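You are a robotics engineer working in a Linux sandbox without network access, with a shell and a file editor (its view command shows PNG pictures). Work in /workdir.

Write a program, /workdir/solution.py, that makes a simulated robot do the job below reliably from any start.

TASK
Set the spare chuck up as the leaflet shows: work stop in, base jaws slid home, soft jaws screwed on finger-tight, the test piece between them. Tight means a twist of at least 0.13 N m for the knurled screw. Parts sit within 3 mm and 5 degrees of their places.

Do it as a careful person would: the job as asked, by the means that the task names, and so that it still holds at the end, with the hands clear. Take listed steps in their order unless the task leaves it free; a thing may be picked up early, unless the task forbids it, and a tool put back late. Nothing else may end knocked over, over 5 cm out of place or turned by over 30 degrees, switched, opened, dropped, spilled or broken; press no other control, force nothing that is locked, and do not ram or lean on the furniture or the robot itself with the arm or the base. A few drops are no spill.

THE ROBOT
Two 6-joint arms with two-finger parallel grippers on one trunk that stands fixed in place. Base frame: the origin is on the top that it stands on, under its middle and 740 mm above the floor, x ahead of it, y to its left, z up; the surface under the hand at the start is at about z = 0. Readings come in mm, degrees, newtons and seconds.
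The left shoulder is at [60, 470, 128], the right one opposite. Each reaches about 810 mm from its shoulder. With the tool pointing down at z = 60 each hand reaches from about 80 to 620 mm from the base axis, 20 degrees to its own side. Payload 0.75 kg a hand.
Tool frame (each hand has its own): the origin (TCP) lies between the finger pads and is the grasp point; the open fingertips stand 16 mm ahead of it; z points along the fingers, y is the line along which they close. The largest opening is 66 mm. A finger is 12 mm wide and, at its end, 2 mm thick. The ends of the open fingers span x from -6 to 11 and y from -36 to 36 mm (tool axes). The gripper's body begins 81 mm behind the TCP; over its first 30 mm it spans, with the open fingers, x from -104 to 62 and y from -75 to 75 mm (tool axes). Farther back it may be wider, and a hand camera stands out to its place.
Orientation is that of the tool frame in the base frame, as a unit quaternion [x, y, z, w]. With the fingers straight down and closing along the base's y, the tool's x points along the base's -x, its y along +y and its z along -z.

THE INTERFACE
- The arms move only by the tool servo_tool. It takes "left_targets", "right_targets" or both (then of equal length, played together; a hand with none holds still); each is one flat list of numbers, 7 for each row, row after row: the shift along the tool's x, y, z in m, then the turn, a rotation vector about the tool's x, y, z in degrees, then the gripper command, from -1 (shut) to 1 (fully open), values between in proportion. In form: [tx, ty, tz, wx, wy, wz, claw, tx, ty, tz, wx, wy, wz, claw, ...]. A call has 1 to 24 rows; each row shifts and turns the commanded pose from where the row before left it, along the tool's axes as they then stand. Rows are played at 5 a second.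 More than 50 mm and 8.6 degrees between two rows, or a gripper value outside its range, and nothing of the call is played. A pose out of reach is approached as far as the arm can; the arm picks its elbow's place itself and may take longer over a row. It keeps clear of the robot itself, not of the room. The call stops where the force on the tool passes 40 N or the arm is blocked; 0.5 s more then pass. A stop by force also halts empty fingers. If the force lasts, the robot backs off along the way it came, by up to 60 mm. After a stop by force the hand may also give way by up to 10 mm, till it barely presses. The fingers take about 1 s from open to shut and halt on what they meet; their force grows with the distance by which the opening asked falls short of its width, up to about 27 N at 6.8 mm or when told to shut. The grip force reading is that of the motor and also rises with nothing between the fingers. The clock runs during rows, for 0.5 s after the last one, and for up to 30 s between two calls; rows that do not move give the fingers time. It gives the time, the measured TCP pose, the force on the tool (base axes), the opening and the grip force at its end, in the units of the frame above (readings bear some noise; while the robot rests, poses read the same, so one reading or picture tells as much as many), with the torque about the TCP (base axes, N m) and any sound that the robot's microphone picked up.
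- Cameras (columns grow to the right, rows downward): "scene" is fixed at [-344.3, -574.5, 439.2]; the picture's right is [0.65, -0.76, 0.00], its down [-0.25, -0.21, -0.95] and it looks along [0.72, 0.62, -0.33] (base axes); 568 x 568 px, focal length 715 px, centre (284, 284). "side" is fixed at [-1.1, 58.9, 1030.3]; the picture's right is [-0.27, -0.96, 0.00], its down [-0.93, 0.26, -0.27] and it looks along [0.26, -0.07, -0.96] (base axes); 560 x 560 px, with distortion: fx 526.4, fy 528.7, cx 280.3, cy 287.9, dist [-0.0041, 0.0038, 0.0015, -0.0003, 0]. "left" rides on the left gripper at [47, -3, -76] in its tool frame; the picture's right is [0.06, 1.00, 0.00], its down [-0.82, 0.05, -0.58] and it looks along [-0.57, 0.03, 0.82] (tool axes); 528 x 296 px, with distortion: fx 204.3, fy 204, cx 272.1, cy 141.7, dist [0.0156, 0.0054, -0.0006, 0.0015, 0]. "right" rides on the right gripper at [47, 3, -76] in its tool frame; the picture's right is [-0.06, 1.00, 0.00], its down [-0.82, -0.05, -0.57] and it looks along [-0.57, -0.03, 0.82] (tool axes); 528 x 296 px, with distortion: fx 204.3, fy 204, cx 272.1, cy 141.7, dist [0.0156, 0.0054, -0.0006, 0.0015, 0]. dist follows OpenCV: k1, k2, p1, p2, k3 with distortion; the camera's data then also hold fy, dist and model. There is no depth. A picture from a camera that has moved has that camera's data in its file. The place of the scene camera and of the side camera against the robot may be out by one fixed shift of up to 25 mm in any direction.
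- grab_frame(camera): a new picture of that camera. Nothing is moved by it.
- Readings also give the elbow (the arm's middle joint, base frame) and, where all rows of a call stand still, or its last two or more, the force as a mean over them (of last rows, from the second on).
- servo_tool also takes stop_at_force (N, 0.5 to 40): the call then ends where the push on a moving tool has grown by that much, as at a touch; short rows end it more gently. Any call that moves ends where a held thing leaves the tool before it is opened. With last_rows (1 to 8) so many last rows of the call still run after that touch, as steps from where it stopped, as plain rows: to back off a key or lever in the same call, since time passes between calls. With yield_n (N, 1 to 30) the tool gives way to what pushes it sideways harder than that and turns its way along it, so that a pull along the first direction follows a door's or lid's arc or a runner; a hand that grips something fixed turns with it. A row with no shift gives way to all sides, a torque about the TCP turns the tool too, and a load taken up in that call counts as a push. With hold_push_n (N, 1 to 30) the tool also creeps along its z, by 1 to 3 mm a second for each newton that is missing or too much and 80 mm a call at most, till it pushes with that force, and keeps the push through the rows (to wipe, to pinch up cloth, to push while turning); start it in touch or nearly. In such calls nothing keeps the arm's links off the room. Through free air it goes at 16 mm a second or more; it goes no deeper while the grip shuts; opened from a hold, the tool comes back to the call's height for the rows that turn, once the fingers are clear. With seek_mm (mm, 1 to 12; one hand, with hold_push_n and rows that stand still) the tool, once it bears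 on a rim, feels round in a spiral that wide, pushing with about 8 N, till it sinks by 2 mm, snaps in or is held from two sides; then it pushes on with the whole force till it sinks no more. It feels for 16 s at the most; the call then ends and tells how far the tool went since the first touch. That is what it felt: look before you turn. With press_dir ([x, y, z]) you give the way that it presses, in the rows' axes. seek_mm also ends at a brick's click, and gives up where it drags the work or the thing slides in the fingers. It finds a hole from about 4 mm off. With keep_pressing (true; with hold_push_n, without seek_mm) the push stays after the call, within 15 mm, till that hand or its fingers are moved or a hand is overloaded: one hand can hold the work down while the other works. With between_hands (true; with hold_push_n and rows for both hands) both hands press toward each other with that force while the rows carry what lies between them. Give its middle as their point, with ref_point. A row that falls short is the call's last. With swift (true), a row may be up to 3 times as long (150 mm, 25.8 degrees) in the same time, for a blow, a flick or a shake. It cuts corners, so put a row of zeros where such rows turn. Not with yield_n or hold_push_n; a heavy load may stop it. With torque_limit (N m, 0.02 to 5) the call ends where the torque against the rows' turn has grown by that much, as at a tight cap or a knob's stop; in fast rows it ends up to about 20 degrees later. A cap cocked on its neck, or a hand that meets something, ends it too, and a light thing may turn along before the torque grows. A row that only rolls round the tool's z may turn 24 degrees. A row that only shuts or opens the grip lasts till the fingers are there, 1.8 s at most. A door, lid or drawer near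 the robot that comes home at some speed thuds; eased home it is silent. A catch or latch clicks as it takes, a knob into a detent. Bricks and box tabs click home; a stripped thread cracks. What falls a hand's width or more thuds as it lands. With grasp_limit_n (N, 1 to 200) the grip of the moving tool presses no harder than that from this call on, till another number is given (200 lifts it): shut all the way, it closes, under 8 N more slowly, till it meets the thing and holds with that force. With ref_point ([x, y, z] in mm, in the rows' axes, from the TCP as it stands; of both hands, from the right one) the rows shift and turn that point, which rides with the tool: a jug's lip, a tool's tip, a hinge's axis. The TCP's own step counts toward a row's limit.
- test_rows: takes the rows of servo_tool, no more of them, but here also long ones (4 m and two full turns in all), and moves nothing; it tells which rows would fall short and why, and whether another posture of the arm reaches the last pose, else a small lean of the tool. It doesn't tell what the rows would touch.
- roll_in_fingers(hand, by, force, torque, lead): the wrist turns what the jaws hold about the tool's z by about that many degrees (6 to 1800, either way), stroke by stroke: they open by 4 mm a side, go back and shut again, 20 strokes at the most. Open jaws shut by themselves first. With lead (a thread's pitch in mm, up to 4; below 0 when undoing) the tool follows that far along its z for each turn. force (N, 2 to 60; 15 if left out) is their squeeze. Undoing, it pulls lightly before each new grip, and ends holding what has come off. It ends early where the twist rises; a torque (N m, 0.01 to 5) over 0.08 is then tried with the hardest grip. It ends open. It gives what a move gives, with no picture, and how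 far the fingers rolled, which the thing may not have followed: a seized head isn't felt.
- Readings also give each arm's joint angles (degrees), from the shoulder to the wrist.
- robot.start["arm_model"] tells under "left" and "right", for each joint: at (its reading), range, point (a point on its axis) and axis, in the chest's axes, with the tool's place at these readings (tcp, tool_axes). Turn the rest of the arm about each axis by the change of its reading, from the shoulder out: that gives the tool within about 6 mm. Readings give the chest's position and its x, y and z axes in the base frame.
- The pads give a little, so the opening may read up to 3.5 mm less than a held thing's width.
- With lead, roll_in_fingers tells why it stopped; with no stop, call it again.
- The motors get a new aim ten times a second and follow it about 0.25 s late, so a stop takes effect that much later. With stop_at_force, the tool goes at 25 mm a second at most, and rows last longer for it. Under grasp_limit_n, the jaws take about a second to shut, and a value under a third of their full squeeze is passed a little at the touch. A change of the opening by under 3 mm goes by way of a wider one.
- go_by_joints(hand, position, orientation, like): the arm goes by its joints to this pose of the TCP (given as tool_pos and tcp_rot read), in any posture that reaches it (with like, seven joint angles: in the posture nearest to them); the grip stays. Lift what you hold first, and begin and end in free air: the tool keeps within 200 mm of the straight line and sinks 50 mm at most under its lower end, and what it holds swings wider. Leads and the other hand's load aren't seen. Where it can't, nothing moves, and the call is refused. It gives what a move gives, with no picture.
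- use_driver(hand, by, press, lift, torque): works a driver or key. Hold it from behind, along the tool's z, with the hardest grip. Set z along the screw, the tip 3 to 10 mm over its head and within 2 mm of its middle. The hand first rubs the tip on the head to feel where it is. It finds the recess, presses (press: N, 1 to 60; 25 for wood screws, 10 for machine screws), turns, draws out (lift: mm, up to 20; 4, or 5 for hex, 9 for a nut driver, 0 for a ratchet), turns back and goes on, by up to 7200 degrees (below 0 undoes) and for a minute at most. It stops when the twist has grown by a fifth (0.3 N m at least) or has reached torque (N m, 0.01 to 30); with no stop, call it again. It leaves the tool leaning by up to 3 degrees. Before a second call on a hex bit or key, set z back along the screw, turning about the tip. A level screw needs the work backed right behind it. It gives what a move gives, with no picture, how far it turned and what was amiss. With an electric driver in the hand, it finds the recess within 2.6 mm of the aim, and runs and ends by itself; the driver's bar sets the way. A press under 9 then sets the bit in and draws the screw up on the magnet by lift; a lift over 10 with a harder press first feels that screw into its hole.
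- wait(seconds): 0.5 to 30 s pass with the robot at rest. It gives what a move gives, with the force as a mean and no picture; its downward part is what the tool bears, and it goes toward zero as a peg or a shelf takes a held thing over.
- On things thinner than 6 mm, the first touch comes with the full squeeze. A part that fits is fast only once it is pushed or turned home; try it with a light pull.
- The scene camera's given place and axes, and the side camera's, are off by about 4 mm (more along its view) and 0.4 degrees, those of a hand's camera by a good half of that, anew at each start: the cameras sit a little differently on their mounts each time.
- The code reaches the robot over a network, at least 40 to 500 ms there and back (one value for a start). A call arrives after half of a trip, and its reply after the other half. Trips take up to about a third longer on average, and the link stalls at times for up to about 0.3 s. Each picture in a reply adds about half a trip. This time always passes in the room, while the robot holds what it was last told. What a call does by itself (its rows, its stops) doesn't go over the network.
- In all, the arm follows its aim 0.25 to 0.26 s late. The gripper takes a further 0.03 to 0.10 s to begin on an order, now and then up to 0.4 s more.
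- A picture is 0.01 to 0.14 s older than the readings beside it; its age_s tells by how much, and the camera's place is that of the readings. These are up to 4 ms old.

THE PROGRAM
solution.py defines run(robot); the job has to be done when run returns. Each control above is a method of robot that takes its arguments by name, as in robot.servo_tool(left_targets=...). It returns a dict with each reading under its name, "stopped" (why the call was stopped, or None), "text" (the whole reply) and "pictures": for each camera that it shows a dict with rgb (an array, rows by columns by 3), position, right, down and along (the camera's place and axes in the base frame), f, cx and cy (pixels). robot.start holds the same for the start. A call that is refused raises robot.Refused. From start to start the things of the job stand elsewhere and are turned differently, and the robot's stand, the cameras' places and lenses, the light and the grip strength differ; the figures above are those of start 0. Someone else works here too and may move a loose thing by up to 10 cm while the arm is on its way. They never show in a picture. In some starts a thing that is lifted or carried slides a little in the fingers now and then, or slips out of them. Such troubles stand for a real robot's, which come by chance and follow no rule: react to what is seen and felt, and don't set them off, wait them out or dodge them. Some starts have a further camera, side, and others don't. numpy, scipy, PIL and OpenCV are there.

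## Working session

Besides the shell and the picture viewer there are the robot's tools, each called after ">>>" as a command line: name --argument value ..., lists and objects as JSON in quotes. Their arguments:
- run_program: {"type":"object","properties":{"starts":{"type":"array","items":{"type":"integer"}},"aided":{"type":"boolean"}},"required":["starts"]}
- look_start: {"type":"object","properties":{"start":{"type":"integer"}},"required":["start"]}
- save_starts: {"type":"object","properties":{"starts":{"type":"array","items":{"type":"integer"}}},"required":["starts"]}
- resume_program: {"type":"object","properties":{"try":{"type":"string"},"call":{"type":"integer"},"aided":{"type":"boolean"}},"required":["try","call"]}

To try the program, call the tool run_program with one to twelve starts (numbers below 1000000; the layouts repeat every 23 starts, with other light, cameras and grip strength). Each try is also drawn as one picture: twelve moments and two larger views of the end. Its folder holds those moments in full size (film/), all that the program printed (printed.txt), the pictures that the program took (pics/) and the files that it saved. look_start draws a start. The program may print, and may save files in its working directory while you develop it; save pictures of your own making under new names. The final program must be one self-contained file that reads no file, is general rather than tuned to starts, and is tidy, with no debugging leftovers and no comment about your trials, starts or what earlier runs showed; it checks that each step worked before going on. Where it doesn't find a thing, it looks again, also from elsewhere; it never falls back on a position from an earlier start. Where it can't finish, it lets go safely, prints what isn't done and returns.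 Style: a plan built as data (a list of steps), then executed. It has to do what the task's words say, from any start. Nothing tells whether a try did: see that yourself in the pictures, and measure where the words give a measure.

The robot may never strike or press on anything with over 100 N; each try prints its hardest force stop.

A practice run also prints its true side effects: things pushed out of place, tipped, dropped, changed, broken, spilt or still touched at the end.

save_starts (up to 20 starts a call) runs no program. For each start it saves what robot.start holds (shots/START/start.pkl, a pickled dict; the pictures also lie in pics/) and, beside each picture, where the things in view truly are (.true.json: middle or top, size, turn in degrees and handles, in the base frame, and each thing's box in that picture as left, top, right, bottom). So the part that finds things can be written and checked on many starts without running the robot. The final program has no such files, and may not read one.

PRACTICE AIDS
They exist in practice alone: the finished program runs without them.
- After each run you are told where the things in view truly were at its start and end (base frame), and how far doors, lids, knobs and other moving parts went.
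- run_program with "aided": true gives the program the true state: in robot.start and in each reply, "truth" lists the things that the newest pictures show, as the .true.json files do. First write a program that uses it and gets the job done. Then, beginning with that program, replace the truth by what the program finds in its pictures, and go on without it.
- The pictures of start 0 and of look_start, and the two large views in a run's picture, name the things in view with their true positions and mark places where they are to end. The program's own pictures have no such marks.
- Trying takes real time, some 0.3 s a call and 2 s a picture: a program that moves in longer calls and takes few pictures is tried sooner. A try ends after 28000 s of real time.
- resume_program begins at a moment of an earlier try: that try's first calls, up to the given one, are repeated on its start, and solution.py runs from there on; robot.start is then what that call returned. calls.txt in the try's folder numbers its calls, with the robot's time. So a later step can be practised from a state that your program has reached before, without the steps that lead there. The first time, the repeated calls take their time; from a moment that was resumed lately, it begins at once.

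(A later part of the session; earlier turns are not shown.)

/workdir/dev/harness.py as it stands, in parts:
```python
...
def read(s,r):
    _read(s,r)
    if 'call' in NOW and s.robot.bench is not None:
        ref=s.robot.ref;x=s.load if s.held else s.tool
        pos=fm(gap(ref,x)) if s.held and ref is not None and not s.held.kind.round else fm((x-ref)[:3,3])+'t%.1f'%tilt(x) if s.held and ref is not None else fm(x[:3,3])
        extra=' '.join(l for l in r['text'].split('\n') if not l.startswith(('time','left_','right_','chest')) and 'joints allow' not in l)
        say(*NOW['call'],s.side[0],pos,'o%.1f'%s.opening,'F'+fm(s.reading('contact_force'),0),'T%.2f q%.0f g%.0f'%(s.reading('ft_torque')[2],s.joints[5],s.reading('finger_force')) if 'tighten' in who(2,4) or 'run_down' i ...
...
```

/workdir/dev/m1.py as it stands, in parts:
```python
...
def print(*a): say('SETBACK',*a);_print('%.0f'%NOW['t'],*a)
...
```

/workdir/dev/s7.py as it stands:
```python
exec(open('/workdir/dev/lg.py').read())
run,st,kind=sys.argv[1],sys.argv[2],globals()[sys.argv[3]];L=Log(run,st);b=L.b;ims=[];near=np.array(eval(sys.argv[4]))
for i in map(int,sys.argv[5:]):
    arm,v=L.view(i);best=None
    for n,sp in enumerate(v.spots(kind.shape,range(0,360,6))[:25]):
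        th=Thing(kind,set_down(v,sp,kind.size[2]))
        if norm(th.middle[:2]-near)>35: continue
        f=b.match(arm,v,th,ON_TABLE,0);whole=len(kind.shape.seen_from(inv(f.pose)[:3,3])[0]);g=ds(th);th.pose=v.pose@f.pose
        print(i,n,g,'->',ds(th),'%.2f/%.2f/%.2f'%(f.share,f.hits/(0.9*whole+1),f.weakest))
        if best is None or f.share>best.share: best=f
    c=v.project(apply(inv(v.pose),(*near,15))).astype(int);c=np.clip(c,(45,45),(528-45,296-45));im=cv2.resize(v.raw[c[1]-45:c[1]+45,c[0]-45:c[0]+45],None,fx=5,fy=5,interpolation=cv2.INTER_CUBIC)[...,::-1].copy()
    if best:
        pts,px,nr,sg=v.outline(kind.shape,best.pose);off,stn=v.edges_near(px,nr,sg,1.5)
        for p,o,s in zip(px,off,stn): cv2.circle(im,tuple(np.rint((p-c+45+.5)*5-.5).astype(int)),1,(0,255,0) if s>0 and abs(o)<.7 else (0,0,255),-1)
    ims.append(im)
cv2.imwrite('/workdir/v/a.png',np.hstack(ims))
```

```bash
cd /workdir; grep -n -B14 -A3 "has slipped" runs/022_start3/trace.txt | cut -c1-260; grep -n -B12 -A3 "didn't shut" runs/022_start20/trace.txt | cut -c1-220; grep -h "slid\|slip\|leaves\|left the" runs/0{18,20,22}*/trace.txt | cut -c1-330
```

```text
43-160 54  travel<park 15 l [281.0 399.7 231.5] o66.1 F[3 -0 1]  
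44-164 55  travel<survey 14 r [210.6 -102.3 208.1] o66.1 F[-0 -4 -2]  
45-169 57  travel<survey 6 r [211.4 -180.5 209.9] o66.1 F[1 4 1]  
46-169 SURVEY pics 6 24 missing [] cpu 67
47-169 PLAN work stop [48 48 34] left pitch 0 cost 1 slack 95 [-32 11 114 -1 57 120] [-60 27 77 -1 78 -59] cpu 0.1
48-179 59  travel<park 22 r [281.5 -399.6 231.3] o66.1 F[3 2 2]  
49-185 60  travel<take 24 l [349.8 317.0 152.2] o66.1 F[-2 2 -0]  
50-189 61  travel<take 15 l [366.6 276.6 75.3] o66.1 F[1 -1 1]  
51-189   pic 25 measure work stop 0.86/0.76 133 [-1.2 1.8 0.2 -0.0 -0.2 0.0]
52-191 63  move<settle 7 l [369.6 277.9 38.6] o66.1 F[1 0 2]  
53-193 64  grip<take 1 l [369.6 278.3 38.2] o47.3 F[-2 0 3]  
54-195 65  move<pick 5 l [76.4 229.5 -32.3]t0.5 o47.3 F[0 -0 -6]  
55-197 66  travel<lower 24 l [78.3 180.7 2.3]t0.4 o0.0 F[4 -2 -1]  stopped in row 8 (left hand): the held thing left the tool; the commanded pose is now the measured one
56-198 67 go_by take_aim<travel 0 l [77.6 181.3 2.5]t0.7 o0.0 F[-1 2 -1]  
57:198 SETBACK put the work stop in: the work stop has slipped from the fingers
58-199 68  grip<recover 1 l [370.3 230.1 92.5] o8.1 F[1 -0 0]  
59-200 69  move<recover 3 l [370.2 230.0 111.3] o8.1 F[0 -0 -1]  
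60-201 70  grip<recover 1 r [280.0 -400.6 230.7] o66.1 F[-0 -1 -1]  
452-707 375 go_by take_aim<roll 0 l [216.0 54.7 128.1] o16.5 F[-0 3 -3] T0.00 q-66 g27 
453-710 376  roll<tighten 15 l [216.2 54.5 128.9] o16.5 F[-0 -1 0] T0.14 q-10 g27 
454-712 377  grip<leave 1 l [216.2 54.4 129.1] o24.5 F[-2 3 -0] T0.02 q-10 g0 
455-712 378  move<leave 2 l [216.8 52.6 142.3] o24.5 F[-1 -0 -2] T0.00 q-10 g0 
456-716 379  travel<approach 12 l [214.1 51.9 140.7] o24.5 F[0 0 1] T0.01 q-70 g0 
457-716   pic 64 look chuck 0.94/0.84 68 [0.3 -0.2 0.0 0.0 0.0 -0.0]
458-716   pic 64 measure knurled screw 0.96/0.91 134 [-0.7 0.7 0.1 0.2 0.1 -0.0]
459-717 381  move<settle 3 l [214.3 51.4 134.8] o25.0 F[-1 -1 17] T0.10 q-70 g1 
460-718 382  move<settle 3 l [214.2 51.4 134.7] o24.9 F[-2 -1 18] T0.03 q-70 g1 
461-720 383  move<settle 3 l [214.2 51.8 134.8] o24.5 F[-2 -3 19] T0.12 q-70 g0 
462-721 384  move<settle 3 l [214.2 52.4 134.9] o24.2 F[-2 -3 19] T0.06 q-70 g0 
463-726 385  grip<take 1 l [215.8 56.8 134.8] o0.0 F[-3 4 20] T0.01 q-69 g21 
464:726 SETBACK tighten the screw (slot 2): the fingers didn't shut on the screw
465-727 386  grip<recover 1 l [215.8 55.2 134.9] o7.9 F[-2 0 17]  
466-728 387  move<recover 3 l [215.4 58.5 149.4] o8.0 F[-0 0 -2]  
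467-729 388  grip<recover 1 r [276.6 -398.1 231.0] o32.5 F[-1 1 -2]  
92 STEP slide a base jaw home (slot 1)
107 52  travel<slide 10 l [32.6 -0.1 43.4 -0.3 -0.2 0.0] o19.7 F[-0 -0 -1]  
112 56  press<slide 3 l [47.9 -0.9 3.0 -0.0 5.1 -0.2] o19.7 F[-2 3 -4]  
114 57  press<slide 6 l [48.5 -0.1 -3.1 -0.0 5.1 0.4] o19.9 F[-1 1 3]  
115 58  press<slide 2 l [48.4 0.2 -3.7 0.1 5.1 -0.1] o19.9 F[-1 -0 2]  
118 59  stir<slide 11 l [47.1 -0.9 -3.4 0.1 5.0 -0.3] o19.7 F[-2 1 -4]  
120 61  press<slide 5 l [58.1 -0.6 0.4 0.0 -0.2 -0.5] o19.7 F[-1 5 -4]  
122 64  press<slide 3 l [48.2 -0.9 2.9 -0.1 5.4 -0.0] o19.7 F[-2 -2 -5]  
124 65  press<slide 6 l [47.5 0.2 -2.5 0.2 5.4 0.1] o19.9 F[-2 -0 3]  
125 66  press<slide 2 l [47.6 -0.7 -2.5 0.0 5.3 -0.0] o19.7 F[-1 3 -1]  
126 68  press<slide 4 l [44.6 -0.3 1.2 0.2 0.4 0.2] o19.7 F[-1 5 -1]  
128 69  press<slide 3 l [40.3 -0.3 1.1 0.2 0.2 0.1] o19.7 F[-2 4 -0]  
131 70  press<slide 12 l [-0.7 -0.6 1.2 -0.1 0.6 -0.2] o19.7 F[-6 5 -1]  
136 STEP slide a base jaw home (slot 2)
150 81  travel<slide 24 l [74.8 19.6 66.7 0.4 -0.2 -56.3] o19.7 F[-1 2 -3]  
152 82  travel<slide 10 l [30.3 -0.2 43.0 0.2 -0.4 -0.2] o19.7 F[1 -1 -1]  
157 86  press<slide 3 l [49.6 1.6 1.9 0.1 4.8 0.3] o19.7 F[-2 3 -5]  
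159 87  press<slide 6 l [48.1 0.5 -4.4 -0.2 5.2 -0.0] o19.9 F[1 1 3]  
160 88  press<slide 2 l [48.0 0.6 -4.4 -0.2 5.0 0.3] o19.7 F[-2 5 -0]  
162 90  press<slide 4 l [44.0 -0.3 0.8 -0.6 0.4 -0.0] o19.7 F[-0 4 -2]  
163 91  press<slide 3 l [40.5 0.2 0.9 -0.5 0.4 0.2] o19.7 F[-1 4 0]  
166 92  press<slide 12 l [-0.5 -0.1 0.9 -0.4 0.2 -0.1] o19.7 F[3 8 -0]  
171 STEP slide a base jaw home (slot 3)
188 104  travel<slide 17 l [29.3 0.1 39.9 0.2 0.4 -0.2] o19.7 F[0 -1 -1]  
193 109  press<slide 3 l [50.2 -1.0 2.5 0.0 4.9 -0.2] o19.7 F[4 -8 -2]  
195 110  press<slide 6 l [49.3 -0.9 -6.9 0.1 4.9 0.1] o19.7 F[2 -4 3]  
196 111  press<slide 3 l [45.9 -0.5 -3.5 -0.1 5.0 0.1] o19.9 F[4 -10 -2]  
198 113  press<slide 5 l [54.4 0.0 5.0 0.0 -0.1 -0.1] o19.7 F[4 -6 -2]  
202 117  press<slide 3 l [48.9 -0.8 3.9 0.1 5.1 -0.2] o19.7 F[3 -7 -3]  
204 118  press<slide 7 l [50.4 -1.1 -3.2 -0.1 4.5 0.0] o19.9 F[2 -6 3]  
205 119  press<slide 3 l [47.9 -0.7 -2.4 -0.1 4.7 -0.1] o19.7 F[3 -7 -2]  
207 121  press<slide 4 l [46.0 -0.7 1.3 -0.2 0.0 -0.1] o19.7 F[3 -7 -2]  
208 122  press<slide 4 l [42.5 -0.6 1.3 0.0 0.1 -0.1] o19.7 F[3 -6 -3]  
211 123  press<slide 12 l [-0.4 -0.7 1.3 0.3 0.0 -0.2] o19.7 F[5 -10 -6]  
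201 STEP slide a base jaw home (slot 1)
216 80  travel<slide 9 l [32.8 -0.6 42.8 -0.4 -0.3 -0.2] o19.9 F[0 1 -2]  
222 84  press<slide 4 l [48.4 -1.2 3.5 -0.1 5.4 -0.1] o19.9 F[-2 4 -3]  
225 85  press<slide 7 l [47.7 -0.8 -2.9 0.0 5.0 0.0] o19.9 F[-2 -1 4]  
226 86  press<slide 2 l [46.8 -1.0 -3.2 0.0 5.1 -0.1] o19.9 F[-3 4 -1]  
228 88  press<slide 4 l [44.0 -0.7 0.6 0.4 0.2 0.1] o19.9 F[-2 4 -2]  
230 89  press<slide 3 l [40.6 -0.4 0.5 0.4 0.2 -0.2] o19.9 F[-4 3 -2]  
233 90  press<slide 12 l [-0.4 -1.0 0.4 -0.0 0.1 -0.2] o19.9 F[-7 2 -4]  
239 STEP slide a base jaw home (slot 2)
254 101  travel<slide 24 l [27.6 68.8 74.3 0.1 0.3 -88.5] o19.9 F[-3 1 -4]  
258 102  travel<slide 14 l [31.0 -0.2 42.3 0.3 -0.1 -0.2] o19.9 F[0 -0 -1]  
264 106  press<slide 4 l [49.3 1.7 2.4 0.2 5.1 0.1] o19.9 F[1 1 -4]  
266 107  press<slide 6 l [48.7 1.0 -2.8 0.0 5.0 -0.1] o19.9 F[2 1 3]  
267 108  press<slide 2 l [48.7 0.4 -3.1 -0.1 5.0 -0.1] o19.9 F[-3 6 -1]  
270 109  stir<slide 11 l [46.5 -0.1 -3.4 0.1 5.1 -0.2] o19.9 F[3 -1 0]  
273 111  press<slide 4 l [44.3 0.4 -0.7 0.1 0.3 -0.4] o19.9 F[-3 3 -3]  
274 112  press<slide 3 l [41.8 0.6 -0.3 0.1 0.3 -0.0] o19.9 F[-1 1 -3]  
278 113  press<slide 12 l [0.0 0.6 0.5 0.1 0.0 -0.2] o19.9 F[-1 8 -0]  
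283 STEP slide a base jaw home (slot 3)
299 125  travel<slide 14 l [32.0 -1.3 37.7 -0.3 0.5 -0.2] o19.9 F[1 -2 -2]  
306 130  press<slide 3 l [49.6 0.2 4.2 0.1 5.2 0.0] o19.9 F[5 -8 -3]  
308 131  press<slide 7 l [48.9 0.1 -3.7 -0.1 5.2 0.0] o19.9 F[1 -4 -0]  
310 132  press<slide 2 l [47.7 -0.0 -3.8 0.0 4.9 0.0] o19.9 F[5 -7 -2]  
312 134  press<slide 4 l [46.0 -0.2 0.9 -0.3 0.2 -0.2] o19.9 F[4 -7 -4]  
314 135  press<slide 4 l [41.5 -0.1 0.3 -0.2 0.3 -0.1] o19.9 F[4 -6 -4]  
317 136  press<slide 12 l [0.1 0.0 0.2 0.1 0.1 -0.2] o19.9 F[5 -9 -4]  
126 STEP slide a base jaw home (slot 1)
139 63  travel<slide 11 l [30.5 -0.2 44.1 -0.0 0.1 -0.3] o19.7 F[-0 -0 -1]  
144 67  press<slide 4 l [48.8 -0.5 2.1 -0.3 5.0 0.0] o19.7 F[-2 3 -4]  
146 68  press<slide 6 l [48.0 0.6 -3.6 -0.1 5.2 0.3] o19.7 F[-2 -0 4]  
147 69  press<slide 2 l [48.4 0.2 -4.1 -0.1 5.0 -0.2] o19.7 F[-1 -5 -2]  
150 70  stir<slide 11 l [47.7 0.5 -4.0 0.0 5.0 0.2] o19.7 F[-0 2 -2]  
152 72  press<slide 4 l [44.3 -0.5 0.2 -0.1 0.2 0.1] o19.7 F[-1 3 -6]  
153 73  press<slide 3 l [39.7 -0.5 0.7 0.0 0.1 0.1] o19.7 F[-1 4 -2]  
156 74  press<slide 11 l [0.4 -0.3 0.8 -0.1 0.1 0.1] o19.7 F[-7 6 1]  
160 STEP slide a base jaw home (slot 2)
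174 86  travel<slide 17 l [31.7 0.4 45.2 0.1 0.0 -0.1] o19.7 F[-0 0 -1]  
179 90  press<slide 4 l [49.3 -0.8 3.9 -0.2 5.1 0.0] o19.7 F[0 2 -2]  
181 91  press<slide 7 l [47.9 0.3 -2.5 -0.3 5.5 -0.3] o19.7 F[1 2 3]  
182 92  press<slide 2 l [48.0 0.4 -2.4 -0.2 5.2 -0.2] o19.7 F[-1 4 -1]  
183 94  press<slide 3 l [44.7 0.1 0.9 -0.3 0.3 0.1] o19.7 F[-0 3 -4]  
184 95  press<slide 3 l [41.3 0.1 0.5 -0.1 -0.1 0.3] o19.7 F[-1 3 -2]  
188 96  press<slide 12 l [0.2 0.5 1.0 0.1 0.3 -0.2] o19.7 F[1 7 -4]  
192 STEP slide a base jaw home (slot 3)
207 107  travel<slide 16 l [30.6 2.8 41.1 0.2 0.5 0.1] o19.7 F[-0 -2 -1]  
212 111  press<slide 4 l [49.6 -0.3 -1.0 0.1 5.5 0.0] o19.7 F[4 -8 -3]  
213 112  press<slide 4 l [50.5 -0.7 -4.1 0.0 5.0 -0.0] o19.7 F[4 -11 -1]  
215 113  press<slide 3 l [47.6 0.0 -3.5 0.0 5.0 0.1] o19.7 F[4 -8 0]  
217 115  press<slide 5 l [55.2 1.6 0.2 0.2 0.2 0.2] o19.7 F[2 -6 -3]  
221 120  press<slide 4 l [48.9 -0.7 -0.9 0.1 5.4 -0.1] o19.7 F[3 -6 -2]  
223 121  press<slide 4 l [49.3 -0.3 -5.4 0.1 5.0 -0.1] o19.7 F[2 -4 1]  
224 122  press<slide 3 l [47.3 0.3 -5.8 0.1 5.2 -0.1] o19.7 F[4 -9 -3]  
226 124  press<slide 6 l [55.8 0.8 1.6 0.2 0.2 0.1] o19.7 F[2 -6 -3]  
230 129  press<slide 3 l [48.9 1.3 0.2 0.2 5.6 0.1] o19.7 F[2 -6 -2]  
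232 130  press<slide 4 l [49.4 0.3 -3.8 0.0 5.2 0.0] o19.7 F[1 -2 2]  
233 131  press<slide 3 l [48.2 0.3 -3.5 0.2 4.8 0.0] o19.7 F[2 -7 -1]  
235 133  press<slide 4 l [46.4 -0.2 0.1 0.1 0.1 0.1] o19.7 F[1 -5 -2]  
236 134  press<slide 4 l [41.8 -0.3 0.5 0.1 0.2 0.1] o19.7 F[2 -5 -2]  
239 135  press<slide 12 l [-0.5 -0.4 0.4 0.1 0.3 0.1] o19.7 F[4 -8 -3]  
194 STEP slide a base jaw home (slot 1)
212 85  travel<slide 11 l [33.2 -0.9 41.9 -0.2 -0.1 0.2] o19.8 F[1 0 -1]  
219 90  press<slide 4 l [48.1 -0.0 4.5 0.1 5.3 0.1] o19.8 F[-3 2 -2]  
221 91  press<slide 7 l [48.8 -0.7 -3.5 0.1 5.0 0.0] o19.8 F[-2 1 3]  
222 92  press<slide 2 l [48.0 -0.7 -3.6 -0.2 4.9 -0.2] o19.8 F[-1 5 -2]  
224 94  press<slide 5 l [59.9 -0.0 1.0 -0.0 -0.3 -0.3] o19.8 F[-1 6 -2]  
230 100  press<slide 3 l [48.4 -0.1 3.9 0.2 5.2 -0.3] o19.8 F[-2 5 -5]  
232 101  press<slide 7 l [46.9 0.6 -2.7 0.3 5.5 0.5] o19.8 F[-1 -1 3]  
233 102  press<slide 2 l [47.2 0.4 -2.7 0.1 5.1 -0.0] o19.8 F[-2 6 -1]  
235 104  press<slide 4 l [42.3 0.3 1.3 0.0 0.3 0.2] o19.8 F[-2 5 -2]  
236 105  press<slide 2 l [39.3 -0.1 1.0 0.2 0.2 0.0] o19.8 F[-2 3 -0]  
240 106  press<slide 11 l [-0.4 -0.2 1.0 -0.2 0.3 -0.1] o19.8 F[-9 7 -2]  
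245 STEP slide a base jaw home (slot 2)
261 118  travel<slide 24 l [37.8 2.5 58.3 0.5 -0.1 -8.8] o19.8 F[-2 4 -4]  
263 119  travel<slide 5 l [30.5 -1.3 42.4 0.2 -0.1 0.0] o19.8 F[1 -1 -2]  
268 123  press<slide 3 l [49.6 1.7 2.6 0.0 5.2 -0.2] o19.8 F[-1 6 -2]  
270 124  press<slide 6 l [48.4 0.7 -2.2 -0.3 5.3 -0.1] o19.8 F[0 2 3]  
272 125  press<slide 3 l [48.3 0.7 -2.3 0.0 5.2 -0.1] o19.8 F[-2 6 2]  
273 127  press<slide 4 l [44.1 0.4 1.0 0.1 0.3 -0.3] o19.8 F[-2 3 -2]  
275 128  press<slide 3 l [40.5 0.4 0.7 -0.3 0.2 -0.0] o19.8 F[-1 4 -1]  
278 129  press<slide 12 l [-0.2 0.3 0.9 0.0 0.2 -0.0] o19.8 F[0 8 -2]  
283 STEP slide a base jaw home (slot 3)
303 141  travel<slide 21 l [29.2 -0.3 42.2 0.0 0.5 0.2] o19.8 F[1 -1 -2]  
310 147  press<slide 4 l [49.0 0.3 5.8 -0.1 4.8 0.1] o19.8 F[2 -8 -3]  
313 148  press<slide 8 l [49.0 -0.1 -2.5 -0.0 4.8 0.3] o19.8 F[1 -2 2]  
314 149  press<slide 2 l [46.5 -0.2 -1.6 -0.2 4.9 -0.2] o19.8 F[2 -7 -4]  
316 151  press<slide 3 l [45.2 0.1 1.1 -0.1 0.1 -0.0] o19.8 F[4 -7 -5]  
317 152  press<slide 3 l [40.5 0.1 0.7 -0.0 0.2 0.1] o19.8 F[3 -6 -5]  
320 153  press<slide 12 l [-0.0 -0.1 0.5 0.1 0.2 0.1] o19.8 F[5 -9 -4]  
105 STEP slide a base jaw home (slot 1)
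122 51  travel<slide 11 l [33.4 -1.5 45.2 -0.2 0.1 -0.1] o19.8 F[-0 -0 -2]  
129 56  press<slide 4 l [48.4 0.3 4.5 0.1 5.3 0.1] o19.8 F[-1 3 -4]  
131 57  press<slide 7 l [47.7 0.3 -2.2 0.3 5.3 0.1] o19.8 F[-1 -1 2]  
132 58  press<slide 2 l [47.9 0.2 -2.4 0.0 5.1 0.1] o19.8 F[-3 5 1]  
134 60  press<slide 4 l [43.4 -0.3 1.5 -0.1 0.5 0.2] o19.8 F[-2 4 -4]  
135 61  press<slide 3 l [39.7 -0.2 1.1 -0.1 0.2 0.3] o19.8 F[-1 4 -3]  
139 62  press<slide 11 l [-0.4 -1.0 1.6 -0.1 0.4 -0.1] o19.8 F[-7 3 -2]  
144 STEP slide a base jaw home (slot 2)
159 74  travel<slide 9 l [28.7 1.8 46.5 0.1 0.3 0.2] o19.8 F[-0 -1 -1]  
165 78  press<slide 4 l [49.1 0.1 3.1 0.1 5.0 -0.1] o19.8 F[-1 3 -2]  
167 79  press<slide 6 l [47.9 0.3 -3.0 -0.1 5.1 -0.1] o19.8 F[3 0 2]  
168 80  press<slide 2 l [47.9 0.6 -3.2 -0.1 5.0 0.1] o19.8 F[-1 4 -2]  
170 82  press<slide 4 l [44.3 0.4 1.1 -0.2 0.0 0.1] o19.8 F[-1 2 -4]  
171 83  press<slide 3 l [41.0 0.6 1.0 -0.2 0.1 0.3] o19.8 F[-1 2 -2]  
175 84  press<slide 12 l [0.3 0.6 1.7 -0.0 0.5 -0.1] o19.8 F[1 8 -1]  
180 STEP slide a base jaw home (slot 3)
191 SETBACK slide a base jaw home (slot 3): the base jaw has slipped from the fingers
225 106  travel<slide 21 l [30.4 -1.1 43.0 0.2 0.2 0.2] o19.8 F[1 0 -2]  
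231 110  press<slide 3 l [49.0 1.0 -1.2 0.2 5.6 0.1] o19.8 F[2 -4 -4]  
232 111  press<slide 4 l [50.9 0.0 -3.5 0.1 5.0 -0.0] o19.8 F[4 -7 -1]  
234 112  press<slide 3 l [49.8 0.2 -2.6 0.1 4.5 -0.1] o19.8 F[5 -9 0]  
237 113  stir<slide 11 l [50.3 -0.5 -3.7 0.1 4.6 -0.2] o19.8 F[3 -7 4]  
240 114  stir<slide 11 l [45.5 0.5 -3.8 0.1 5.3 0.1] o19.8 F[-0 -0 -5]  
242 116  press<slide 5 l [56.6 -0.5 -2.0 -0.1 0.3 -0.1] o19.8 F[3 -5 -2]  
246 120  press<slide 3 l [49.4 -0.3 -1.5 -0.1 5.4 -0.0] o19.8 F[3 -6 -4]  
248 121  press<slide 3 l [50.3 -0.3 -3.7 0.1 5.1 0.1] o19.8 F[2 -2 -1]  
249 122  press<slide 3 l [50.0 0.0 -5.8 0.1 4.9 0.1] o19.8 F[4 -8 -4]  
252 123  stir<slide 11 l [47.4 0.4 -4.2 -0.0 5.1 0.0] o19.8 F[3 -5 -4]  
254 125  press<slide 4 l [56.3 0.7 -6.0 -0.1 -0.4 -0.0] o19.8 F[-3 5 -3]  
259 129  press<slide 4 l [50.2 0.3 2.0 -0.2 5.3 -0.1] o19.8 F[4 -7 -2]  
261 130  press<slide 6 l [50.6 1.1 -3.2 0.0 4.9 0.0] o19.8 F[3 -5 -3]  
262 131  press<slide 3 l [50.4 1.0 -3.6 0.0 4.7 0.0] o19.8 F[5 -9 -2]  
265 132  stir<slide 11 l [47.6 -1.6 -3.0 -0.0 5.0 0.0] o19.8 F[0 -4 -4]  
267 134  press<slide 4 l [55.8 0.1 -1.8 -0.1 -0.3 0.0] o19.8 F[-4 6 -3]  
272 138  press<slide 4 l [50.8 -0.5 1.4 0.0 5.2 -0.1] o19.8 F[4 -7 -2]  
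274 139  press<slide 5 l [50.1 -0.3 -2.3 0.1 4.7 -0.2] o19.8 F[5 -8 -0]  
275 140  press<slide 3 l [49.1 -0.5 -1.4 0.0 4.5 0.1] o19.8 F[5 -8 -1]  
278 141  stir<slide 11 l [48.7 -1.3 -0.9 -0.0 4.8 -0.0] o19.8 F[-2 3 -1]  
281 142  stir<slide 11 l [50.3 0.3 -2.2 0.0 4.5 -0.2] o19.8 F[2 -2 -1]  
283 144  press<slide 3 l [55.3 -0.0 -0.9 0.1 -0.1 -0.0] o19.8 F[4 -7 -3]  
286 147  press<slide 3 l [49.4 0.3 -0.3 -0.1 5.0 0.1] o19.8 F[6 -8 -2]  
288 148  press<slide 4 l [51.2 1.0 -3.5 -0.0 4.6 -0.1] o19.8 F[2 -3 3]  
289 149  press<slide 3 l [48.9 0.4 -2.6 -0.1 4.4 -0.1] o19.8 F[5 -8 -0]  
292 150  stir<slide 11 l [48.0 0.1 -2.5 0.0 4.9 0.1] o19.8 F[-3 3 -2]  
294 152  press<slide 4 l [46.2 -0.4 -2.0 -0.1 0.1 -0.0] o19.8 F[4 -6 -4]  
296 153  press<slide 4 l [44.2 -0.4 -0.6 -0.1 -0.3 -0.0] o19.8 F[4 -8 -3]  
298 154  press<slide 7 l [55.5 -0.2 0.0 -0.0 -0.4 -0.1] o19.8 F[-3 5 -4]  
302 158  press<slide 3 l [50.1 -0.4 2.2 -0.1 5.0 0.1] o19.8 F[4 -7 -2]  
304 159  press<slide 6 l [49.9 0.3 -4.4 0.1 4.9 0.1] o19.8 F[1 -2 -1]  
306 160  press<slide 3 l [49.4 0.4 -4.5 0.1 4.9 0.1] o19.8 F[5 -7 -3]  
309 161  stir<slide 11 l [46.8 -0.5 -4.4 -0.0 5.2 -0.2] o19.8 F[3 -7 -3]  
311 163  press<slide 4 l [56.2 0.7 -4.0 0.0 -0.2 -0.1] o19.8 F[-3 6 -4]  
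314 166  press<slide 4 l [49.9 -0.2 1.2 -0.0 5.1 -0.1] o19.8 F[5 -8 -3]  
316 167  press<slide 5 l [50.5 -0.4 -3.2 -0.0 4.8 -0.1] o19.8 F[2 -2 2]  
< truncated lines 213-245 >
...3 -0.0 0.3 0.2] o19.7 F[2 -6 -5]  
324 148  press<slide 12 l [0.6 -0.0 0.3 -0.0 -0.0 0.1] o19.7 F[6 -11 -7]  
132 STEP slide a base jaw home (slot 1)
150 63  travel<slide 24 l [28.7 1.3 46.4 0.1 0.4 0.1] o19.8 F[0 -1 -2]  
155 67  press<slide 4 l [48.6 -0.9 3.0 -0.1 5.1 0.0] o19.8 F[-3 5 -2]  
157 68  press<slide 6 l [46.3 -0.7 -0.1 0.1 5.4 0.1] o19.8 F[1 2 7]  
158 69  press<slide 3 l [46.5 -0.5 -0.2 0.2 5.2 -0.0] o19.8 F[-1 2 9]  
160 71  press<slide 3 l [43.7 -0.8 0.2 0.1 0.3 -0.1] o19.8 F[-1 3 -3]  
161 72  press<slide 3 l [40.4 -0.9 0.2 0.3 0.1 -0.1] o19.8 F[-2 3 -3]  
164 73  press<slide 12 l [-0.9 -1.3 0.4 -0.0 0.3 -0.1] o19.8 F[-7 3 -2]  
169 STEP slide a base jaw home (slot 2)
188 85  travel<slide 24 l [28.7 42.0 64.8 0.6 -0.2 -48.4] o19.8 F[-2 5 -4]  
190 86  travel<slide 9 l [30.1 -0.8 45.3 0.2 0.2 0.2] o19.8 F[-0 0 -2]  
195 90  press<slide 3 l [49.6 1.3 3.4 0.2 5.1 -0.0] o19.8 F[0 4 -3]  
197 91  press<slide 7 l [49.8 0.9 -2.1 -0.2 5.1 -0.1] o19.8 F[1 2 3]  
198 92  press<slide 3 l [50.1 0.8 -2.2 -0.0 4.9 -0.1] o19.8 F[-0 7 1]  
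201 93  stir<slide 11 l [50.1 -1.0 -2.5 -0.3 4.9 0.2] o19.8 F[1 4 1]  
204 94  stir<slide 11 l [48.2 -0.1 -3.3 -0.1 4.8 0.1] o19.8 F[2 -2 -2]  
206 96  press<slide 4 l [45.3 0.5 0.7 -0.1 0.1 0.1] o19.8 F[0 4 -4]  
207 97  press<slide 3 l [41.9 0.6 0.9 0.1 0.1 0.2] o19.8 F[-0 4 -3]  
211 98  press<slide 12 l [0.2 0.1 1.0 0.0 0.2 -0.0] o19.8 F[2 8 -2]  
216 STEP slide a base jaw home (slot 3)
230 SETBACK slide a base jaw home (slot 3): the base jaw has slipped from the fingers
263 121  travel<slide 21 l [30.2 2.4 46.8 0.1 0.4 0.0] o19.8 F[-1 -1 -1]  
270 126  press<slide 4 l [49.0 0.3 2.1 -0.1 5.5 -0.1] o19.8 F[3 -9 -2]  
272 127  press<slide 6 l [50.2 -0.3 -4.4 0.1 4.9 -0.2] o19.9 F[4 -7 3]  
273 128  press<slide 3 l [46.5 0.3 -4.1 0.1 5.4 -0.1] o19.8 F[2 -9 -1]  
275 130  press<slide 4 l [43.9 -0.4 0.2 -0.2 0.6 -0.0] o19.8 F[2 -8 -2]  
276 131  press<slide 3 l [40.0 0.4 0.2 -0.1 0.6 0.0] o19.8 F[1 -7 -2]  
279 132  press<slide 12 l [-0.3 -0.0 0.5 -0.1 0.0 0.1] o19.8 F[5 -14 -4]  
334 164  travel<lower 17 r [-157.1 9.9 87.0 -0.3 0.7 -42.0] o0.0 F[2 4 0]  heard: thud stopped in row 10 (right hand): the held thing left the tool; the commanded pose is now the measured one
335 SETBACK put a soft jaw on (slot 2): the soft jaw has slipped from the fingers
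184 STEP slide a base jaw home (slot 1)
200 82  travel<slide 13 l [31.9 1.2 44.7 -0.1 0.0 -0.3] o19.8 F[0 0 -1]  
204 86  press<slide 3 l [48.0 -0.4 3.9 0.1 5.1 0.0] o19.8 F[-4 4 -3]  
206 87  press<slide 7 l [47.1 -0.5 -1.9 0.1 5.2 0.4] o19.8 F[-2 -1 2]  
208 88  press<slide 2 l [46.8 0.0 -2.0 0.2 5.2 -0.0] o19.8 F[-2 5 0]  
209 90  press<slide 4 l [43.1 -0.7 1.1 -0.1 0.2 -0.0] o19.8 F[-2 4 -4]  
210 91  press<slide 2 l [38.7 -0.7 0.6 -0.1 0.3 0.1] o19.8 F[-1 3 -2]  
213 92  press<slide 11 l [-0.5 -0.9 1.2 0.1 0.1 -0.2] o19.8 F[-7 1 -5]  
218 STEP slide a base jaw home (slot 2)
233 104  travel<slide 24 l [67.5 29.2 66.7 0.1 0.2 -62.4] o19.8 F[-2 3 -4]  
236 105  travel<slide 11 l [30.3 -0.4 44.2 -0.1 0.1 0.2] o19.8 F[1 -0 -2]  
241 109  press<slide 4 l [48.3 0.9 3.4 -0.1 4.9 -0.1] o19.8 F[-2 4 -3]  
243 110  press<slide 7 l [48.1 0.7 -3.3 -0.2 4.9 -0.2] o19.8 F[1 1 3]  
244 111  press<slide 2 l [47.1 1.0 -3.2 0.2 5.0 0.2] o19.8 F[-0 1 -2]  
246 113  press<slide 4 l [44.4 0.2 0.6 -0.0 0.0 0.2] o19.8 F[-2 3 -4]  
247 114  press<slide 3 l [39.9 0.3 0.8 -0.2 0.0 0.0] o19.8 F[-2 4 -4]  
250 115  press<slide 11 l [-0.0 0.2 0.4 -0.2 0.1 0.2] o19.8 F[3 8 -3]  
255 STEP slide a base jaw home (slot 3)
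276 128  travel<slide 24 l [30.2 0.1 45.6 0.1 0.3 0.0] o19.8 F[1 -0 -1]  
277 129  travel<slide 1 l [29.9 0.0 45.1 0.1 0.4 0.1] o19.8 F[0 -0 -2]  
283 134  press<slide 3 l [48.8 -0.2 2.1 -0.1 5.2 0.1] o19.8 F[6 -9 -3]  
285 135  press<slide 6 l [47.5 0.2 -4.2 0.0 5.5 0.2] o19.8 F[-1 -1 1]  
286 136  press<slide 2 l [47.2 -0.4 -5.7 -0.1 5.0 -0.3] o19.8 F[7 -11 -3]  
288 138  press<slide 6 l [53.7 0.0 4.5 -0.1 -0.1 -0.0] o19.8 F[4 -5 -3]  
293 143  press<slide 4 l [49.1 0.7 1.9 -0.0 5.4 0.3] o19.8 F[4 -8 -3]  
295 144  press<slide 6 l [48.4 0.5 -3.0 -0.1 5.4 0.0] o19.8 F[-0 1 0]  
296 145  press<slide 2 l [47.4 0.3 -5.8 0.1 5.1 -0.1] o19.8 F[6 -8 -4]  
298 147  press<slide 5 l [44.5 0.7 0.3 0.2 0.4 0.3] o19.8 F[3 -5 -4]  
299 148  press<slide 3 l [41.7 0.8 0.6 0.1 0.0 0.2] o19.8 F[3 -5 -3]  
302 149  press<slide 12 l [-0.6 0.1 0.2 0.1 0.1 -0.1] o19.9 F[6 -10 -6]  
470 254  travel<lower 24 r [66.9 -231.9 71.0]t4.5 o0.0 F[4 3 2]  stopped in row 8 (right hand): the held thing left the tool; the commanded pose is now the measured one
471 SETBACK set a screw in (slot 3): the knurled screw has slipped from the fingers
139 STEP slide a base jaw home (slot 1)
159 63  travel<slide 24 l [16.6 -12.2 61.2 -0.1 -0.0 -15.6] o19.7 F[-2 4 -4]  
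161 64  travel<slide 5 l [30.0 0.4 44.7 0.2 0.3 -0.3] o19.7 F[0 -1 -1]  
167 68  press<slide 4 l [49.4 -0.5 4.2 -0.1 5.0 0.3] o19.7 F[-3 4 -2]  
169 69  press<slide 7 l [47.5 -0.2 -2.6 0.2 5.2 0.2] o19.7 F[-2 0 4]  
170 70  press<slide 2 l [47.6 -0.2 -2.6 0.2 4.9 0.1] o19.7 F[-3 4 1]  
172 72  press<slide 3 l [44.6 -0.8 0.3 0.1 0.1 0.2] o19.7 F[-2 3 -3]  
173 73  press<slide 3 l [40.2 -0.6 0.3 0.2 0.3 0.0] o19.7 F[-1 3 -2]  
176 74  press<slide 12 l [0.3 -0.7 0.7 0.0 0.2 0.1] o19.7 F[-7 3 -2]  
182 STEP slide a base jaw home (slot 2)
194 85  travel<slide 21 l [4.7 115.9 67.9 0.2 -1.1 74.8] o0.0 F[2 -3 1]  heard: thud stopped in row 10 (left hand): the held thing left the tool; the commanded pose is now the measured one
194 SETBACK slide a base jaw home (slot 2): the base jaw has slipped from the fingers
275 SETBACK slide a base jaw home (slot 2): the base jaw isn't where it was
704 190  travel<slide 19 l [133.1 116.6 72.6 0.0 -0.2 83.6] o0.0 F[2 -2 1]  stopped in row 7 (left hand): the held thing left the tool; the commanded pose is now the measured one
704 SETBACK slide a base jaw home (slot 2): the base jaw has slipped from the fingers
1153 271  travel<slide 24 l [98.8 46.2 72.5 0.5 0.4 -82.6] o19.7 F[-2 4 -4]  
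1157 272  travel<slide 14 l [30.1 2.4 42.8 0.4 0.1 -0.1] o19.7 F[0 -1 -1]  
1162 276  press<slide 4 l [48.0 1.0 1.9 0.3 5.0 -0.1] o19.7 F[-3 4 -4]  
1164 277  press<slide 6 l [46.9 0.4 -2.6 -0.0 5.2 -0.2] o19.7 F[-0 0 3]  
1166 278  press<slide 2 l [47.5 0.5 -3.0 -0.0 5.0 -0.2] o19.7 F[-3 4 0]  
1167 280  press<slide 4 l [43.7 0.7 0.4 -0.1 0.3 0.1] o19.7 F[-3 3 -2]  
1169 281  press<slide 3 l [39.7 0.3 0.4 -0.3 0.3 0.1] o19.7 F[-2 4 -2]  
1172 282  press<slide 11 l [-0.1 0.7 0.7 -0.2 0.1 0.2] o19.7 F[0 10 -0]  
1177 STEP slide a base jaw home (slot 3)
1537 SETBACK slide a base jaw home (slot 3): no hand can bring the base jaw to its place
1572 SETBACK slide a base jaw home (slot 3): no hand can bring the base jaw to its place
1606 SETBACK slide a base jaw home (slot 3): no hand can bring the base jaw to its place
1640 SETBACK slide a base jaw home (slot 3): no hand can bring the base jaw to its place
1674 SETBACK slide a base jaw home (slot 3): no hand can bring the base jaw to its place
125 STEP slide a base jaw home (slot 1)
138 59  travel<slide 11 l [30.8 -1.1 43.3 -0.1 0.2 0.0] o19.9 F[1 0 -1]  
143 63  press<slide 3 l [48.3 -0.2 2.7 -0.1 5.2 0.1] o19.9 F[-2 -3 -4]  
145 64  press<slide 6 l [47.6 0.1 -3.6 0.1 5.1 0.5] o19.9 F[-1 -1 3]  
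146 65  press<slide 2 l [47.6 -0.1 -3.8 -0.0 5.1 0.3] o19.9 F[-2 3 -1]  
148 67  press<slide 4 l [44.1 -0.1 -0.3 -0.0 -0.1 0.1] o19.9 F[0 2 -4]  
149 68  press<slide 3 l [40.0 -0.4 0.6 -0.0 0.1 0.2] o19.9 F[-1 1 -6]  
152 69  press<slide 12 l [-0.0 -0.8 0.8 -0.3 0.2 0.0] o19.9 F[-6 6 -1]  
158 STEP slide a base jaw home (slot 2)
173 81  travel<slide 24 l [29.9 1.3 45.6 0.2 -0.1 0.1] o19.9 F[0 1 -1]  
174 82  travel<slide 1 l [30.1 1.3 44.9 0.2 -0.1 0.1] o19.9 F[-0 0 -2]  
179 86  press<slide 3 l [48.6 0.4 2.5 -0.1 4.9 -0.1] o19.9 F[-0 4 -2]  
181 87  press<slide 6 l [47.7 0.2 -2.9 -0.2 5.4 -0.2] o19.9 F[-0 0 2]  
182 88  press<slide 2 l [47.4 0.4 -2.9 0.0 5.1 -0.1] o19.9 F[-1 2 -4]  
184 90  press<slide 3 l [44.3 0.2 1.3 -0.3 0.4 -0.1] o19.9 F[-1 3 -3]  
185 91  press<slide 3 l [40.2 0.2 1.2 -0.2 0.2 -0.3] o19.9 F[-1 3 -4]  
189 92  press<slide 12 l [-0.4 0.2 1.3 -0.3 0.0 -0.1] o19.9 F[1 9 -1]  
194 STEP slide a base jaw home (slot 3)
209 103  travel<slide 21 l [31.2 -2.4 42.2 0.1 0.3 -0.2] o19.9 F[0 -0 -1]  
214 107  press<slide 4 l [50.8 -0.1 0.8 0.2 5.4 -0.1] o19.9 F[2 -6 -3]  
216 108  press<slide 5 l [49.8 -0.6 -3.6 0.2 5.1 -0.1] o19.9 F[3 -7 0]  
217 109  press<slide 3 l [49.8 -0.6 -3.1 0.1 4.5 -0.1] o19.9 F[4 -8 -0]  
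220 110  stir<slide 11 l [47.6 0.1 -2.7 0.0 5.1 0.1] o19.9 F[1 -0 2]  
222 112  press<slide 4 l [46.7 0.3 -3.5 0.5 0.4 -0.4] o19.9 F[5 -8 -5]  
224 113  press<slide 5 l [42.6 0.2 -2.1 0.1 0.1 0.0] o19.9 F[3 -8 -3]  
227 114  press<slide 12 l [0.1 0.1 -0.5 0.1 0.1 0.2] o19.9 F[5 -8 -3]  
181 STEP slide a base jaw home (slot 1)
196 82  travel<slide 9 l [31.5 -0.7 43.7 -0.3 -0.1 -0.2] o19.8 F[0 -1 -1]  
201 86  press<slide 3 l [48.3 -1.7 2.0 -0.2 4.9 -0.1] o19.8 F[-2 0 -5]  
203 87  press<slide 6 l [47.5 -0.4 -3.7 0.1 5.0 0.4] o19.8 F[-1 -0 4]  
204 88  press<slide 2 l [47.5 -0.8 -4.2 -0.3 4.9 -0.3] o19.8 F[-4 3 -1]  
206 90  press<slide 5 l [57.2 -0.6 0.0 -0.1 -0.0 -0.5] o19.8 F[-2 4 -5]  
208 93  press<slide 3 l [49.9 -2.3 1.1 -0.1 5.1 0.0] o19.8 F[-2 3 -3]  
209 94  press<slide 5 l [47.3 -0.5 -3.2 0.1 5.5 0.0] o19.8 F[-2 -0 3]  
210 95  press<slide 2 l [47.4 -0.4 -3.5 0.2 5.2 -0.2] o19.8 F[-4 4 -0]  
212 97  press<slide 4 l [43.4 -0.7 0.6 0.3 0.6 -0.1] o19.8 F[-3 3 -2]  
213 98  press<slide 3 l [40.9 -0.4 0.7 0.3 0.4 -0.2] o19.8 F[-3 3 -1]  
216 99  press<slide 12 l [-0.4 -0.7 0.6 -0.0 0.2 -0.0] o19.8 F[-9 4 -1]  
221 STEP slide a base jaw home (slot 2)
236 112  travel<slide 24 l [50.0 17.1 60.1 0.7 -0.0 -32.0] o19.8 F[-2 2 -4]  
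238 113  travel<slide 7 l [31.7 0.3 42.4 0.1 -0.1 -0.1] o19.8 F[1 -1 -1]  
243 117  press<slide 4 l [48.5 0.1 3.2 0.1 5.1 -0.2] o19.8 F[4 -2 -3]  
245 118  press<slide 6 l [47.2 0.1 -2.9 0.1 5.0 -0.3] o19.8 F[-0 1 2]  
246 119  press<slide 2 l [47.4 0.0 -3.1 0.1 5.0 -0.3] o19.8 F[1 2 2]  
247 121  press<slide 4 l [44.8 0.5 -0.1 0.1 0.2 0.1] o19.8 F[-4 4 -2]  
248 122  press<slide 3 l [40.3 0.5 -0.1 0.0 0.4 -0.0] o19.8 F[-4 3 -2]  
252 123  press<slide 12 l [0.3 0.8 0.3 0.1 0.3 0.1] o19.8 F[-1 8 -2]  
256 STEP slide a base jaw home (slot 3)
272 135  travel<slide 24 l [28.6 -1.6 62.5 -0.2 0.2 -0.2] o19.8 F[1 -0 0]  
272 136  travel<slide 2 l [29.3 -1.7 47.3 -0.2 0.2 -0.1] o19.8 F[0 -1 -0]  
281 144  press<slide 3 l [49.2 0.9 4.0 0.1 4.9 0.2] o19.8 F[4 -4 -3]  
283 145  press<slide 7 l [49.1 1.0 -3.3 0.0 5.0 0.0] o19.8 F[-0 -1 2]  
284 146  press<slide 3 l [47.2 0.4 -2.8 -0.1 5.1 -0.1] o19.8 F[3 -4 -3]  
285 148  press<slide 3 l [45.6 0.0 1.2 0.1 0.3 -0.4] o19.8 F[5 -6 -5]  
286 149  press<slide 3 l [42.3 -0.2 0.8 -0.0 0.4 -0.3] o19.8 F[4 -5 -5]  
289 150  press<slide 12 l [0.1 0.3 1.1 0.0 0.3 -0.2] o19.8 F[5 -6 -5]  
131 STEP slide a base jaw home (slot 1)
147 65  travel<slide 18 l [31.9 0.1 43.8 -0.2 -0.1 -0.2] o19.7 F[1 -5 0]  
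152 69  press<slide 4 l [48.6 -0.6 4.7 -0.1 4.9 0.1] o19.7 F[-2 8 -4]  
154 70  press<slide 7 l [46.7 -0.2 -3.1 -0.1 5.2 0.5] o19.7 F[-2 4 2]  
155 71  press<slide 2 l [46.8 -0.2 -3.2 -0.1 5.2 0.3] o19.7 F[-1 -1 2]  
157 73  press<slide 4 l [42.6 -0.3 0.8 -0.1 0.2 0.1] o19.9 F[-1 3 -7]  
158 74  press<slide 2 l [36.8 -0.1 0.9 0.1 0.0 0.1] o19.7 F[-0 -1 -2]  
161 75  press<slide 11 l [-0.0 -0.6 0.4 -0.0 0.3 -0.0] o19.7 F[-7 8 -2]  
166 STEP slide a base jaw home (slot 2)
182 88  travel<slide 24 l [66.7 16.3 65.9 0.0 0.1 -64.2] o19.7 F[-2 5 -4]  
185 89  travel<slide 11 l [30.7 2.4 44.7 0.2 0.1 -0.2] o19.7 F[1 -1 -1]  
190 93  press<slide 3 l [49.2 0.9 3.1 0.1 5.0 -0.1] o19.7 F[-2 6 -4]  
191 94  press<slide 6 l [47.6 0.7 -2.6 0.0 5.2 0.1] o19.7 F[1 2 3]  
192 95  press<slide 2 l [47.6 0.6 -2.7 -0.1 5.1 -0.1] o19.7 F[-1 4 -2]  
194 97  press<slide 3 l [45.2 0.4 0.5 -0.1 0.2 0.2] o19.7 F[-1 5 -3]  
195 98  press<slide 3 l [42.2 0.5 0.6 -0.1 0.1 0.4] o19.7 F[0 5 -4]  
198 99  press<slide 12 l [0.1 0.2 0.8 -0.3 0.6 0.2] o19.7 F[3 8 -4]  
202 STEP slide a base jaw home (slot 3)
223 113  travel<slide 22 l [28.5 -0.5 46.4 -0.5 0.1 0.1] o19.7 F[-0 -1 -1]  
231 121  press<slide 3 l [49.0 -0.4 2.9 0.2 5.4 -0.0] o19.7 F[4 -10 -3]  
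233 122  press<slide 6 l [49.3 -0.3 -3.6 -0.0 5.2 0.1] o19.7 F[2 -9 -0]  
234 123  press<slide 3 l [47.2 -0.3 -3.5 -0.2 5.3 0.0] o19.7 F[2 -10 -2]  
236 125  press<slide 4 l [45.2 -0.7 0.4 -0.2 0.3 -0.1] o19.7 F[2 -7 -3]  
237 126  press<slide 3 l [41.4 -0.8 0.4 -0.3 0.2 -0.0] o19.7 F[2 -8 -3]  
240 127  press<slide 12 l [-0.5 -0.6 0.5 -0.2 0.2 0.2] o19.7 F[4 -11 -4]  
280 147  travel<lower 10 r [-89.3 69.0 24.0 1.2 -0.3 -11.4] o0.0 F[2 3 0]  stopped in row 7 (right hand): the held thing left the tool; the commanded pose is now the measured one
281 SETBACK put a soft jaw on (slot 1): the soft jaw has slipped from the fingers
141 STEP slide a base jaw home (slot 1)
162 65  travel<slide 24 l [3.2 -48.9 45.8 5.8 8.5 -40.2] o19.8 F[-1 6 -5]  
164 66  travel<slide 10 l [29.8 -1.0 43.9 -0.2 0.0 -0.2] o19.8 F[-1 4 -4]  
170 70  press<slide 4 l [48.9 -0.0 4.4 0.2 5.0 0.1] o19.8 F[-3 4 -2]  
172 71  press<slide 7 l [46.6 0.0 0.3 0.5 5.3 -0.1] o19.8 F[-1 2 11]  
173 72  press<slide 4 l [46.5 0.1 0.4 0.2 5.1 0.0] o19.8 F[-2 8 2]  
175 74  press<slide 3 l [41.6 0.0 0.2 -0.1 0.4 0.2] o19.8 F[-1 5 -4]  
176 75  press<slide 2 l [38.1 -0.5 0.6 0.1 0.2 0.1] o19.8 F[1 0 -2]  
184 STEP slide a base jaw home (slot 2)
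206 88  travel<slide 24 l [32.5 96.6 41.8 0.5 0.1 -127.2] o19.8 F[-1 4 -4]  
212 89  travel<slide 24 l [29.4 18.9 43.1 0.0 0.1 -25.7] o19.8 F[-1 4 -3]  
214 90  travel<slide 8 l [32.7 0.3 43.9 0.1 -0.1 -0.1] o19.8 F[-2 4 -4]  
223 97  press<slide 4 l [49.5 0.6 1.3 0.2 5.1 0.1] o19.8 F[-1 4 -3]  
224 98  press<slide 5 l [47.4 -0.3 -3.6 -0.3 5.3 -0.1] o19.8 F[1 -0 3]  
226 99  press<slide 2 l [47.3 -0.3 -3.6 -0.1 5.0 -0.1] o19.8 F[-1 4 -0]  
227 101  press<slide 4 l [44.5 0.2 0.3 -0.6 0.5 0.3] o19.8 F[-0 3 -3]  
228 102  press<slide 3 l [40.7 0.2 0.2 -0.2 0.3 0.1] o19.8 F[-0 4 -2]  
237 STEP slide a base jaw home (slot 3)
260 116  travel<slide 24 l [26.7 -3.1 45.8 -0.1 0.1 0.0] o19.8 F[-0 4 -3]  
268 123  press<slide 4 l [49.3 -2.2 -1.1 -0.1 5.7 0.0] o19.8 F[3 -9 -3]  
270 124  press<slide 4 l [49.6 -2.2 -2.5 0.0 4.9 -0.2] o19.8 F[3 -9 0]  
271 125  press<slide 3 l [49.4 -1.9 -2.1 -0.3 4.4 0.2] o19.8 F[4 -12 0]  
274 126  stir<slide 11 l [49.0 1.7 -1.7 -0.1 4.7 0.0] o19.8 F[2 -2 1]  
277 127  stir<slide 11 l [46.4 0.1 -3.7 0.1 5.1 0.2] o19.8 F[2 -7 2]  
279 129  press<slide 4 l [44.8 0.1 -0.5 -0.1 0.2 0.0] o19.8 F[3 -8 -3]  
280 130  press<slide 3 l [40.8 0.6 -0.4 -0.0 -0.1 0.3] o19.8 F[2 -8 -3]  
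197 66  travel<lower 24 l [78.3 180.7 2.3]t0.4 o0.0 F[4 -2 -1]  stopped in row 8 (left hand): the held thing left the tool; the commanded pose is now the measured one
198 SETBACK put the work stop in: the work stop has slipped from the fingers
```

```bash
cd /workdir && cat > dev/st.py <<'E'
# compact stats per step: attempts (calls) per step
import sys,glob,re
for d in sorted(sum([glob.glob(f'/workdir/runs/{a}_*') for a in sys.argv[1:]],[])):
    try: T=open(d+'/trace.txt').read()
    except: continue
    o=[]
    for s in T.split(' STEP ')[1:]:
        h=s.split('\n')[0];L=s.split('\n')
        if h.startswith('slide'): o.append('b%d'%sum('press<slide' in l and 'settle' in p for p,l in zip(L,L[1:])))
        elif h.startswith(('put','set')): o.append({'put the w':'w','put a sof':'s','set a scr':'k','put the t':'t'}[h[:9]]+'%d'%(sum('move<lower' in l for l in L)+1))
        if 'SETBACK' in s: o.append('!%d'%s.count('SETBACK'))
    F=max(max(abs(float(x)) for x in m.split()) for m in re.findall(r'F\[([^\]]*)\]',T))
    print(d.split('/')[-1],' '.join(o),'Fmax',F)
E
python3 dev/st.py 018 020 022; python3 dev/s7.py 022s3 1 STOP 349,310 26 27 28 >/dev/null
```

```text
018_start14 w1 b2 b1 b2 s1 s1 s1 k1 k1 k1 t1 !1 Fmax 14.0
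018_start17 w1 b1 b1 b1 s2 !1 s1 s1 k1 k1 k1 t2 Fmax 14.0
020_start1 w1 b1 b1 b3 s1 s1 s1 k1 k1 k1 t2 Fmax 15.0
020_start11 w1 b2 b1 b1 s1 s2 s1 k1 k1 k1 t21 !6 Fmax 14.0
020_start13 w1 b1 b1 b7 !1 s1 s1 s1 k1 k1 k1 t1 Fmax 14.0
020_start2 w1 !1 b1 b1 b2 s1 s1 s1 k1 k1 k1 t1 Fmax 16.0
020_start20 w1 b1 b1 b1 !1 s1 s1 !2 s1 !6 Fmax 14.0
020_start22 w1 b1 b1 b2 s1 s1 s1 k2 k1 k1 !1 t2 !1 Fmax 16.0
020_start3 w1 b1 b1 !3 b0 !6 Fmax 12.0
020_start6 w1 b1 b1 b1 s1 s1 s1 k1 k1 k1 t1 !1 Fmax 14.0
020_start8 w1 b2 b1 b1 s1 s1 s1 k1 k1 k1 t1 Fmax 14.0
020_start9 w1 b1 b1 b1 s1 !2 s1 s1 k1 k1 k1 t1 Fmax 15.0
022_start20 w1 b1 b1 b1 s1 s1 s1 k1 k1 k1 !1 t1 Fmax 20.0
022_start3 w1 !6 Fmax 8.0
```

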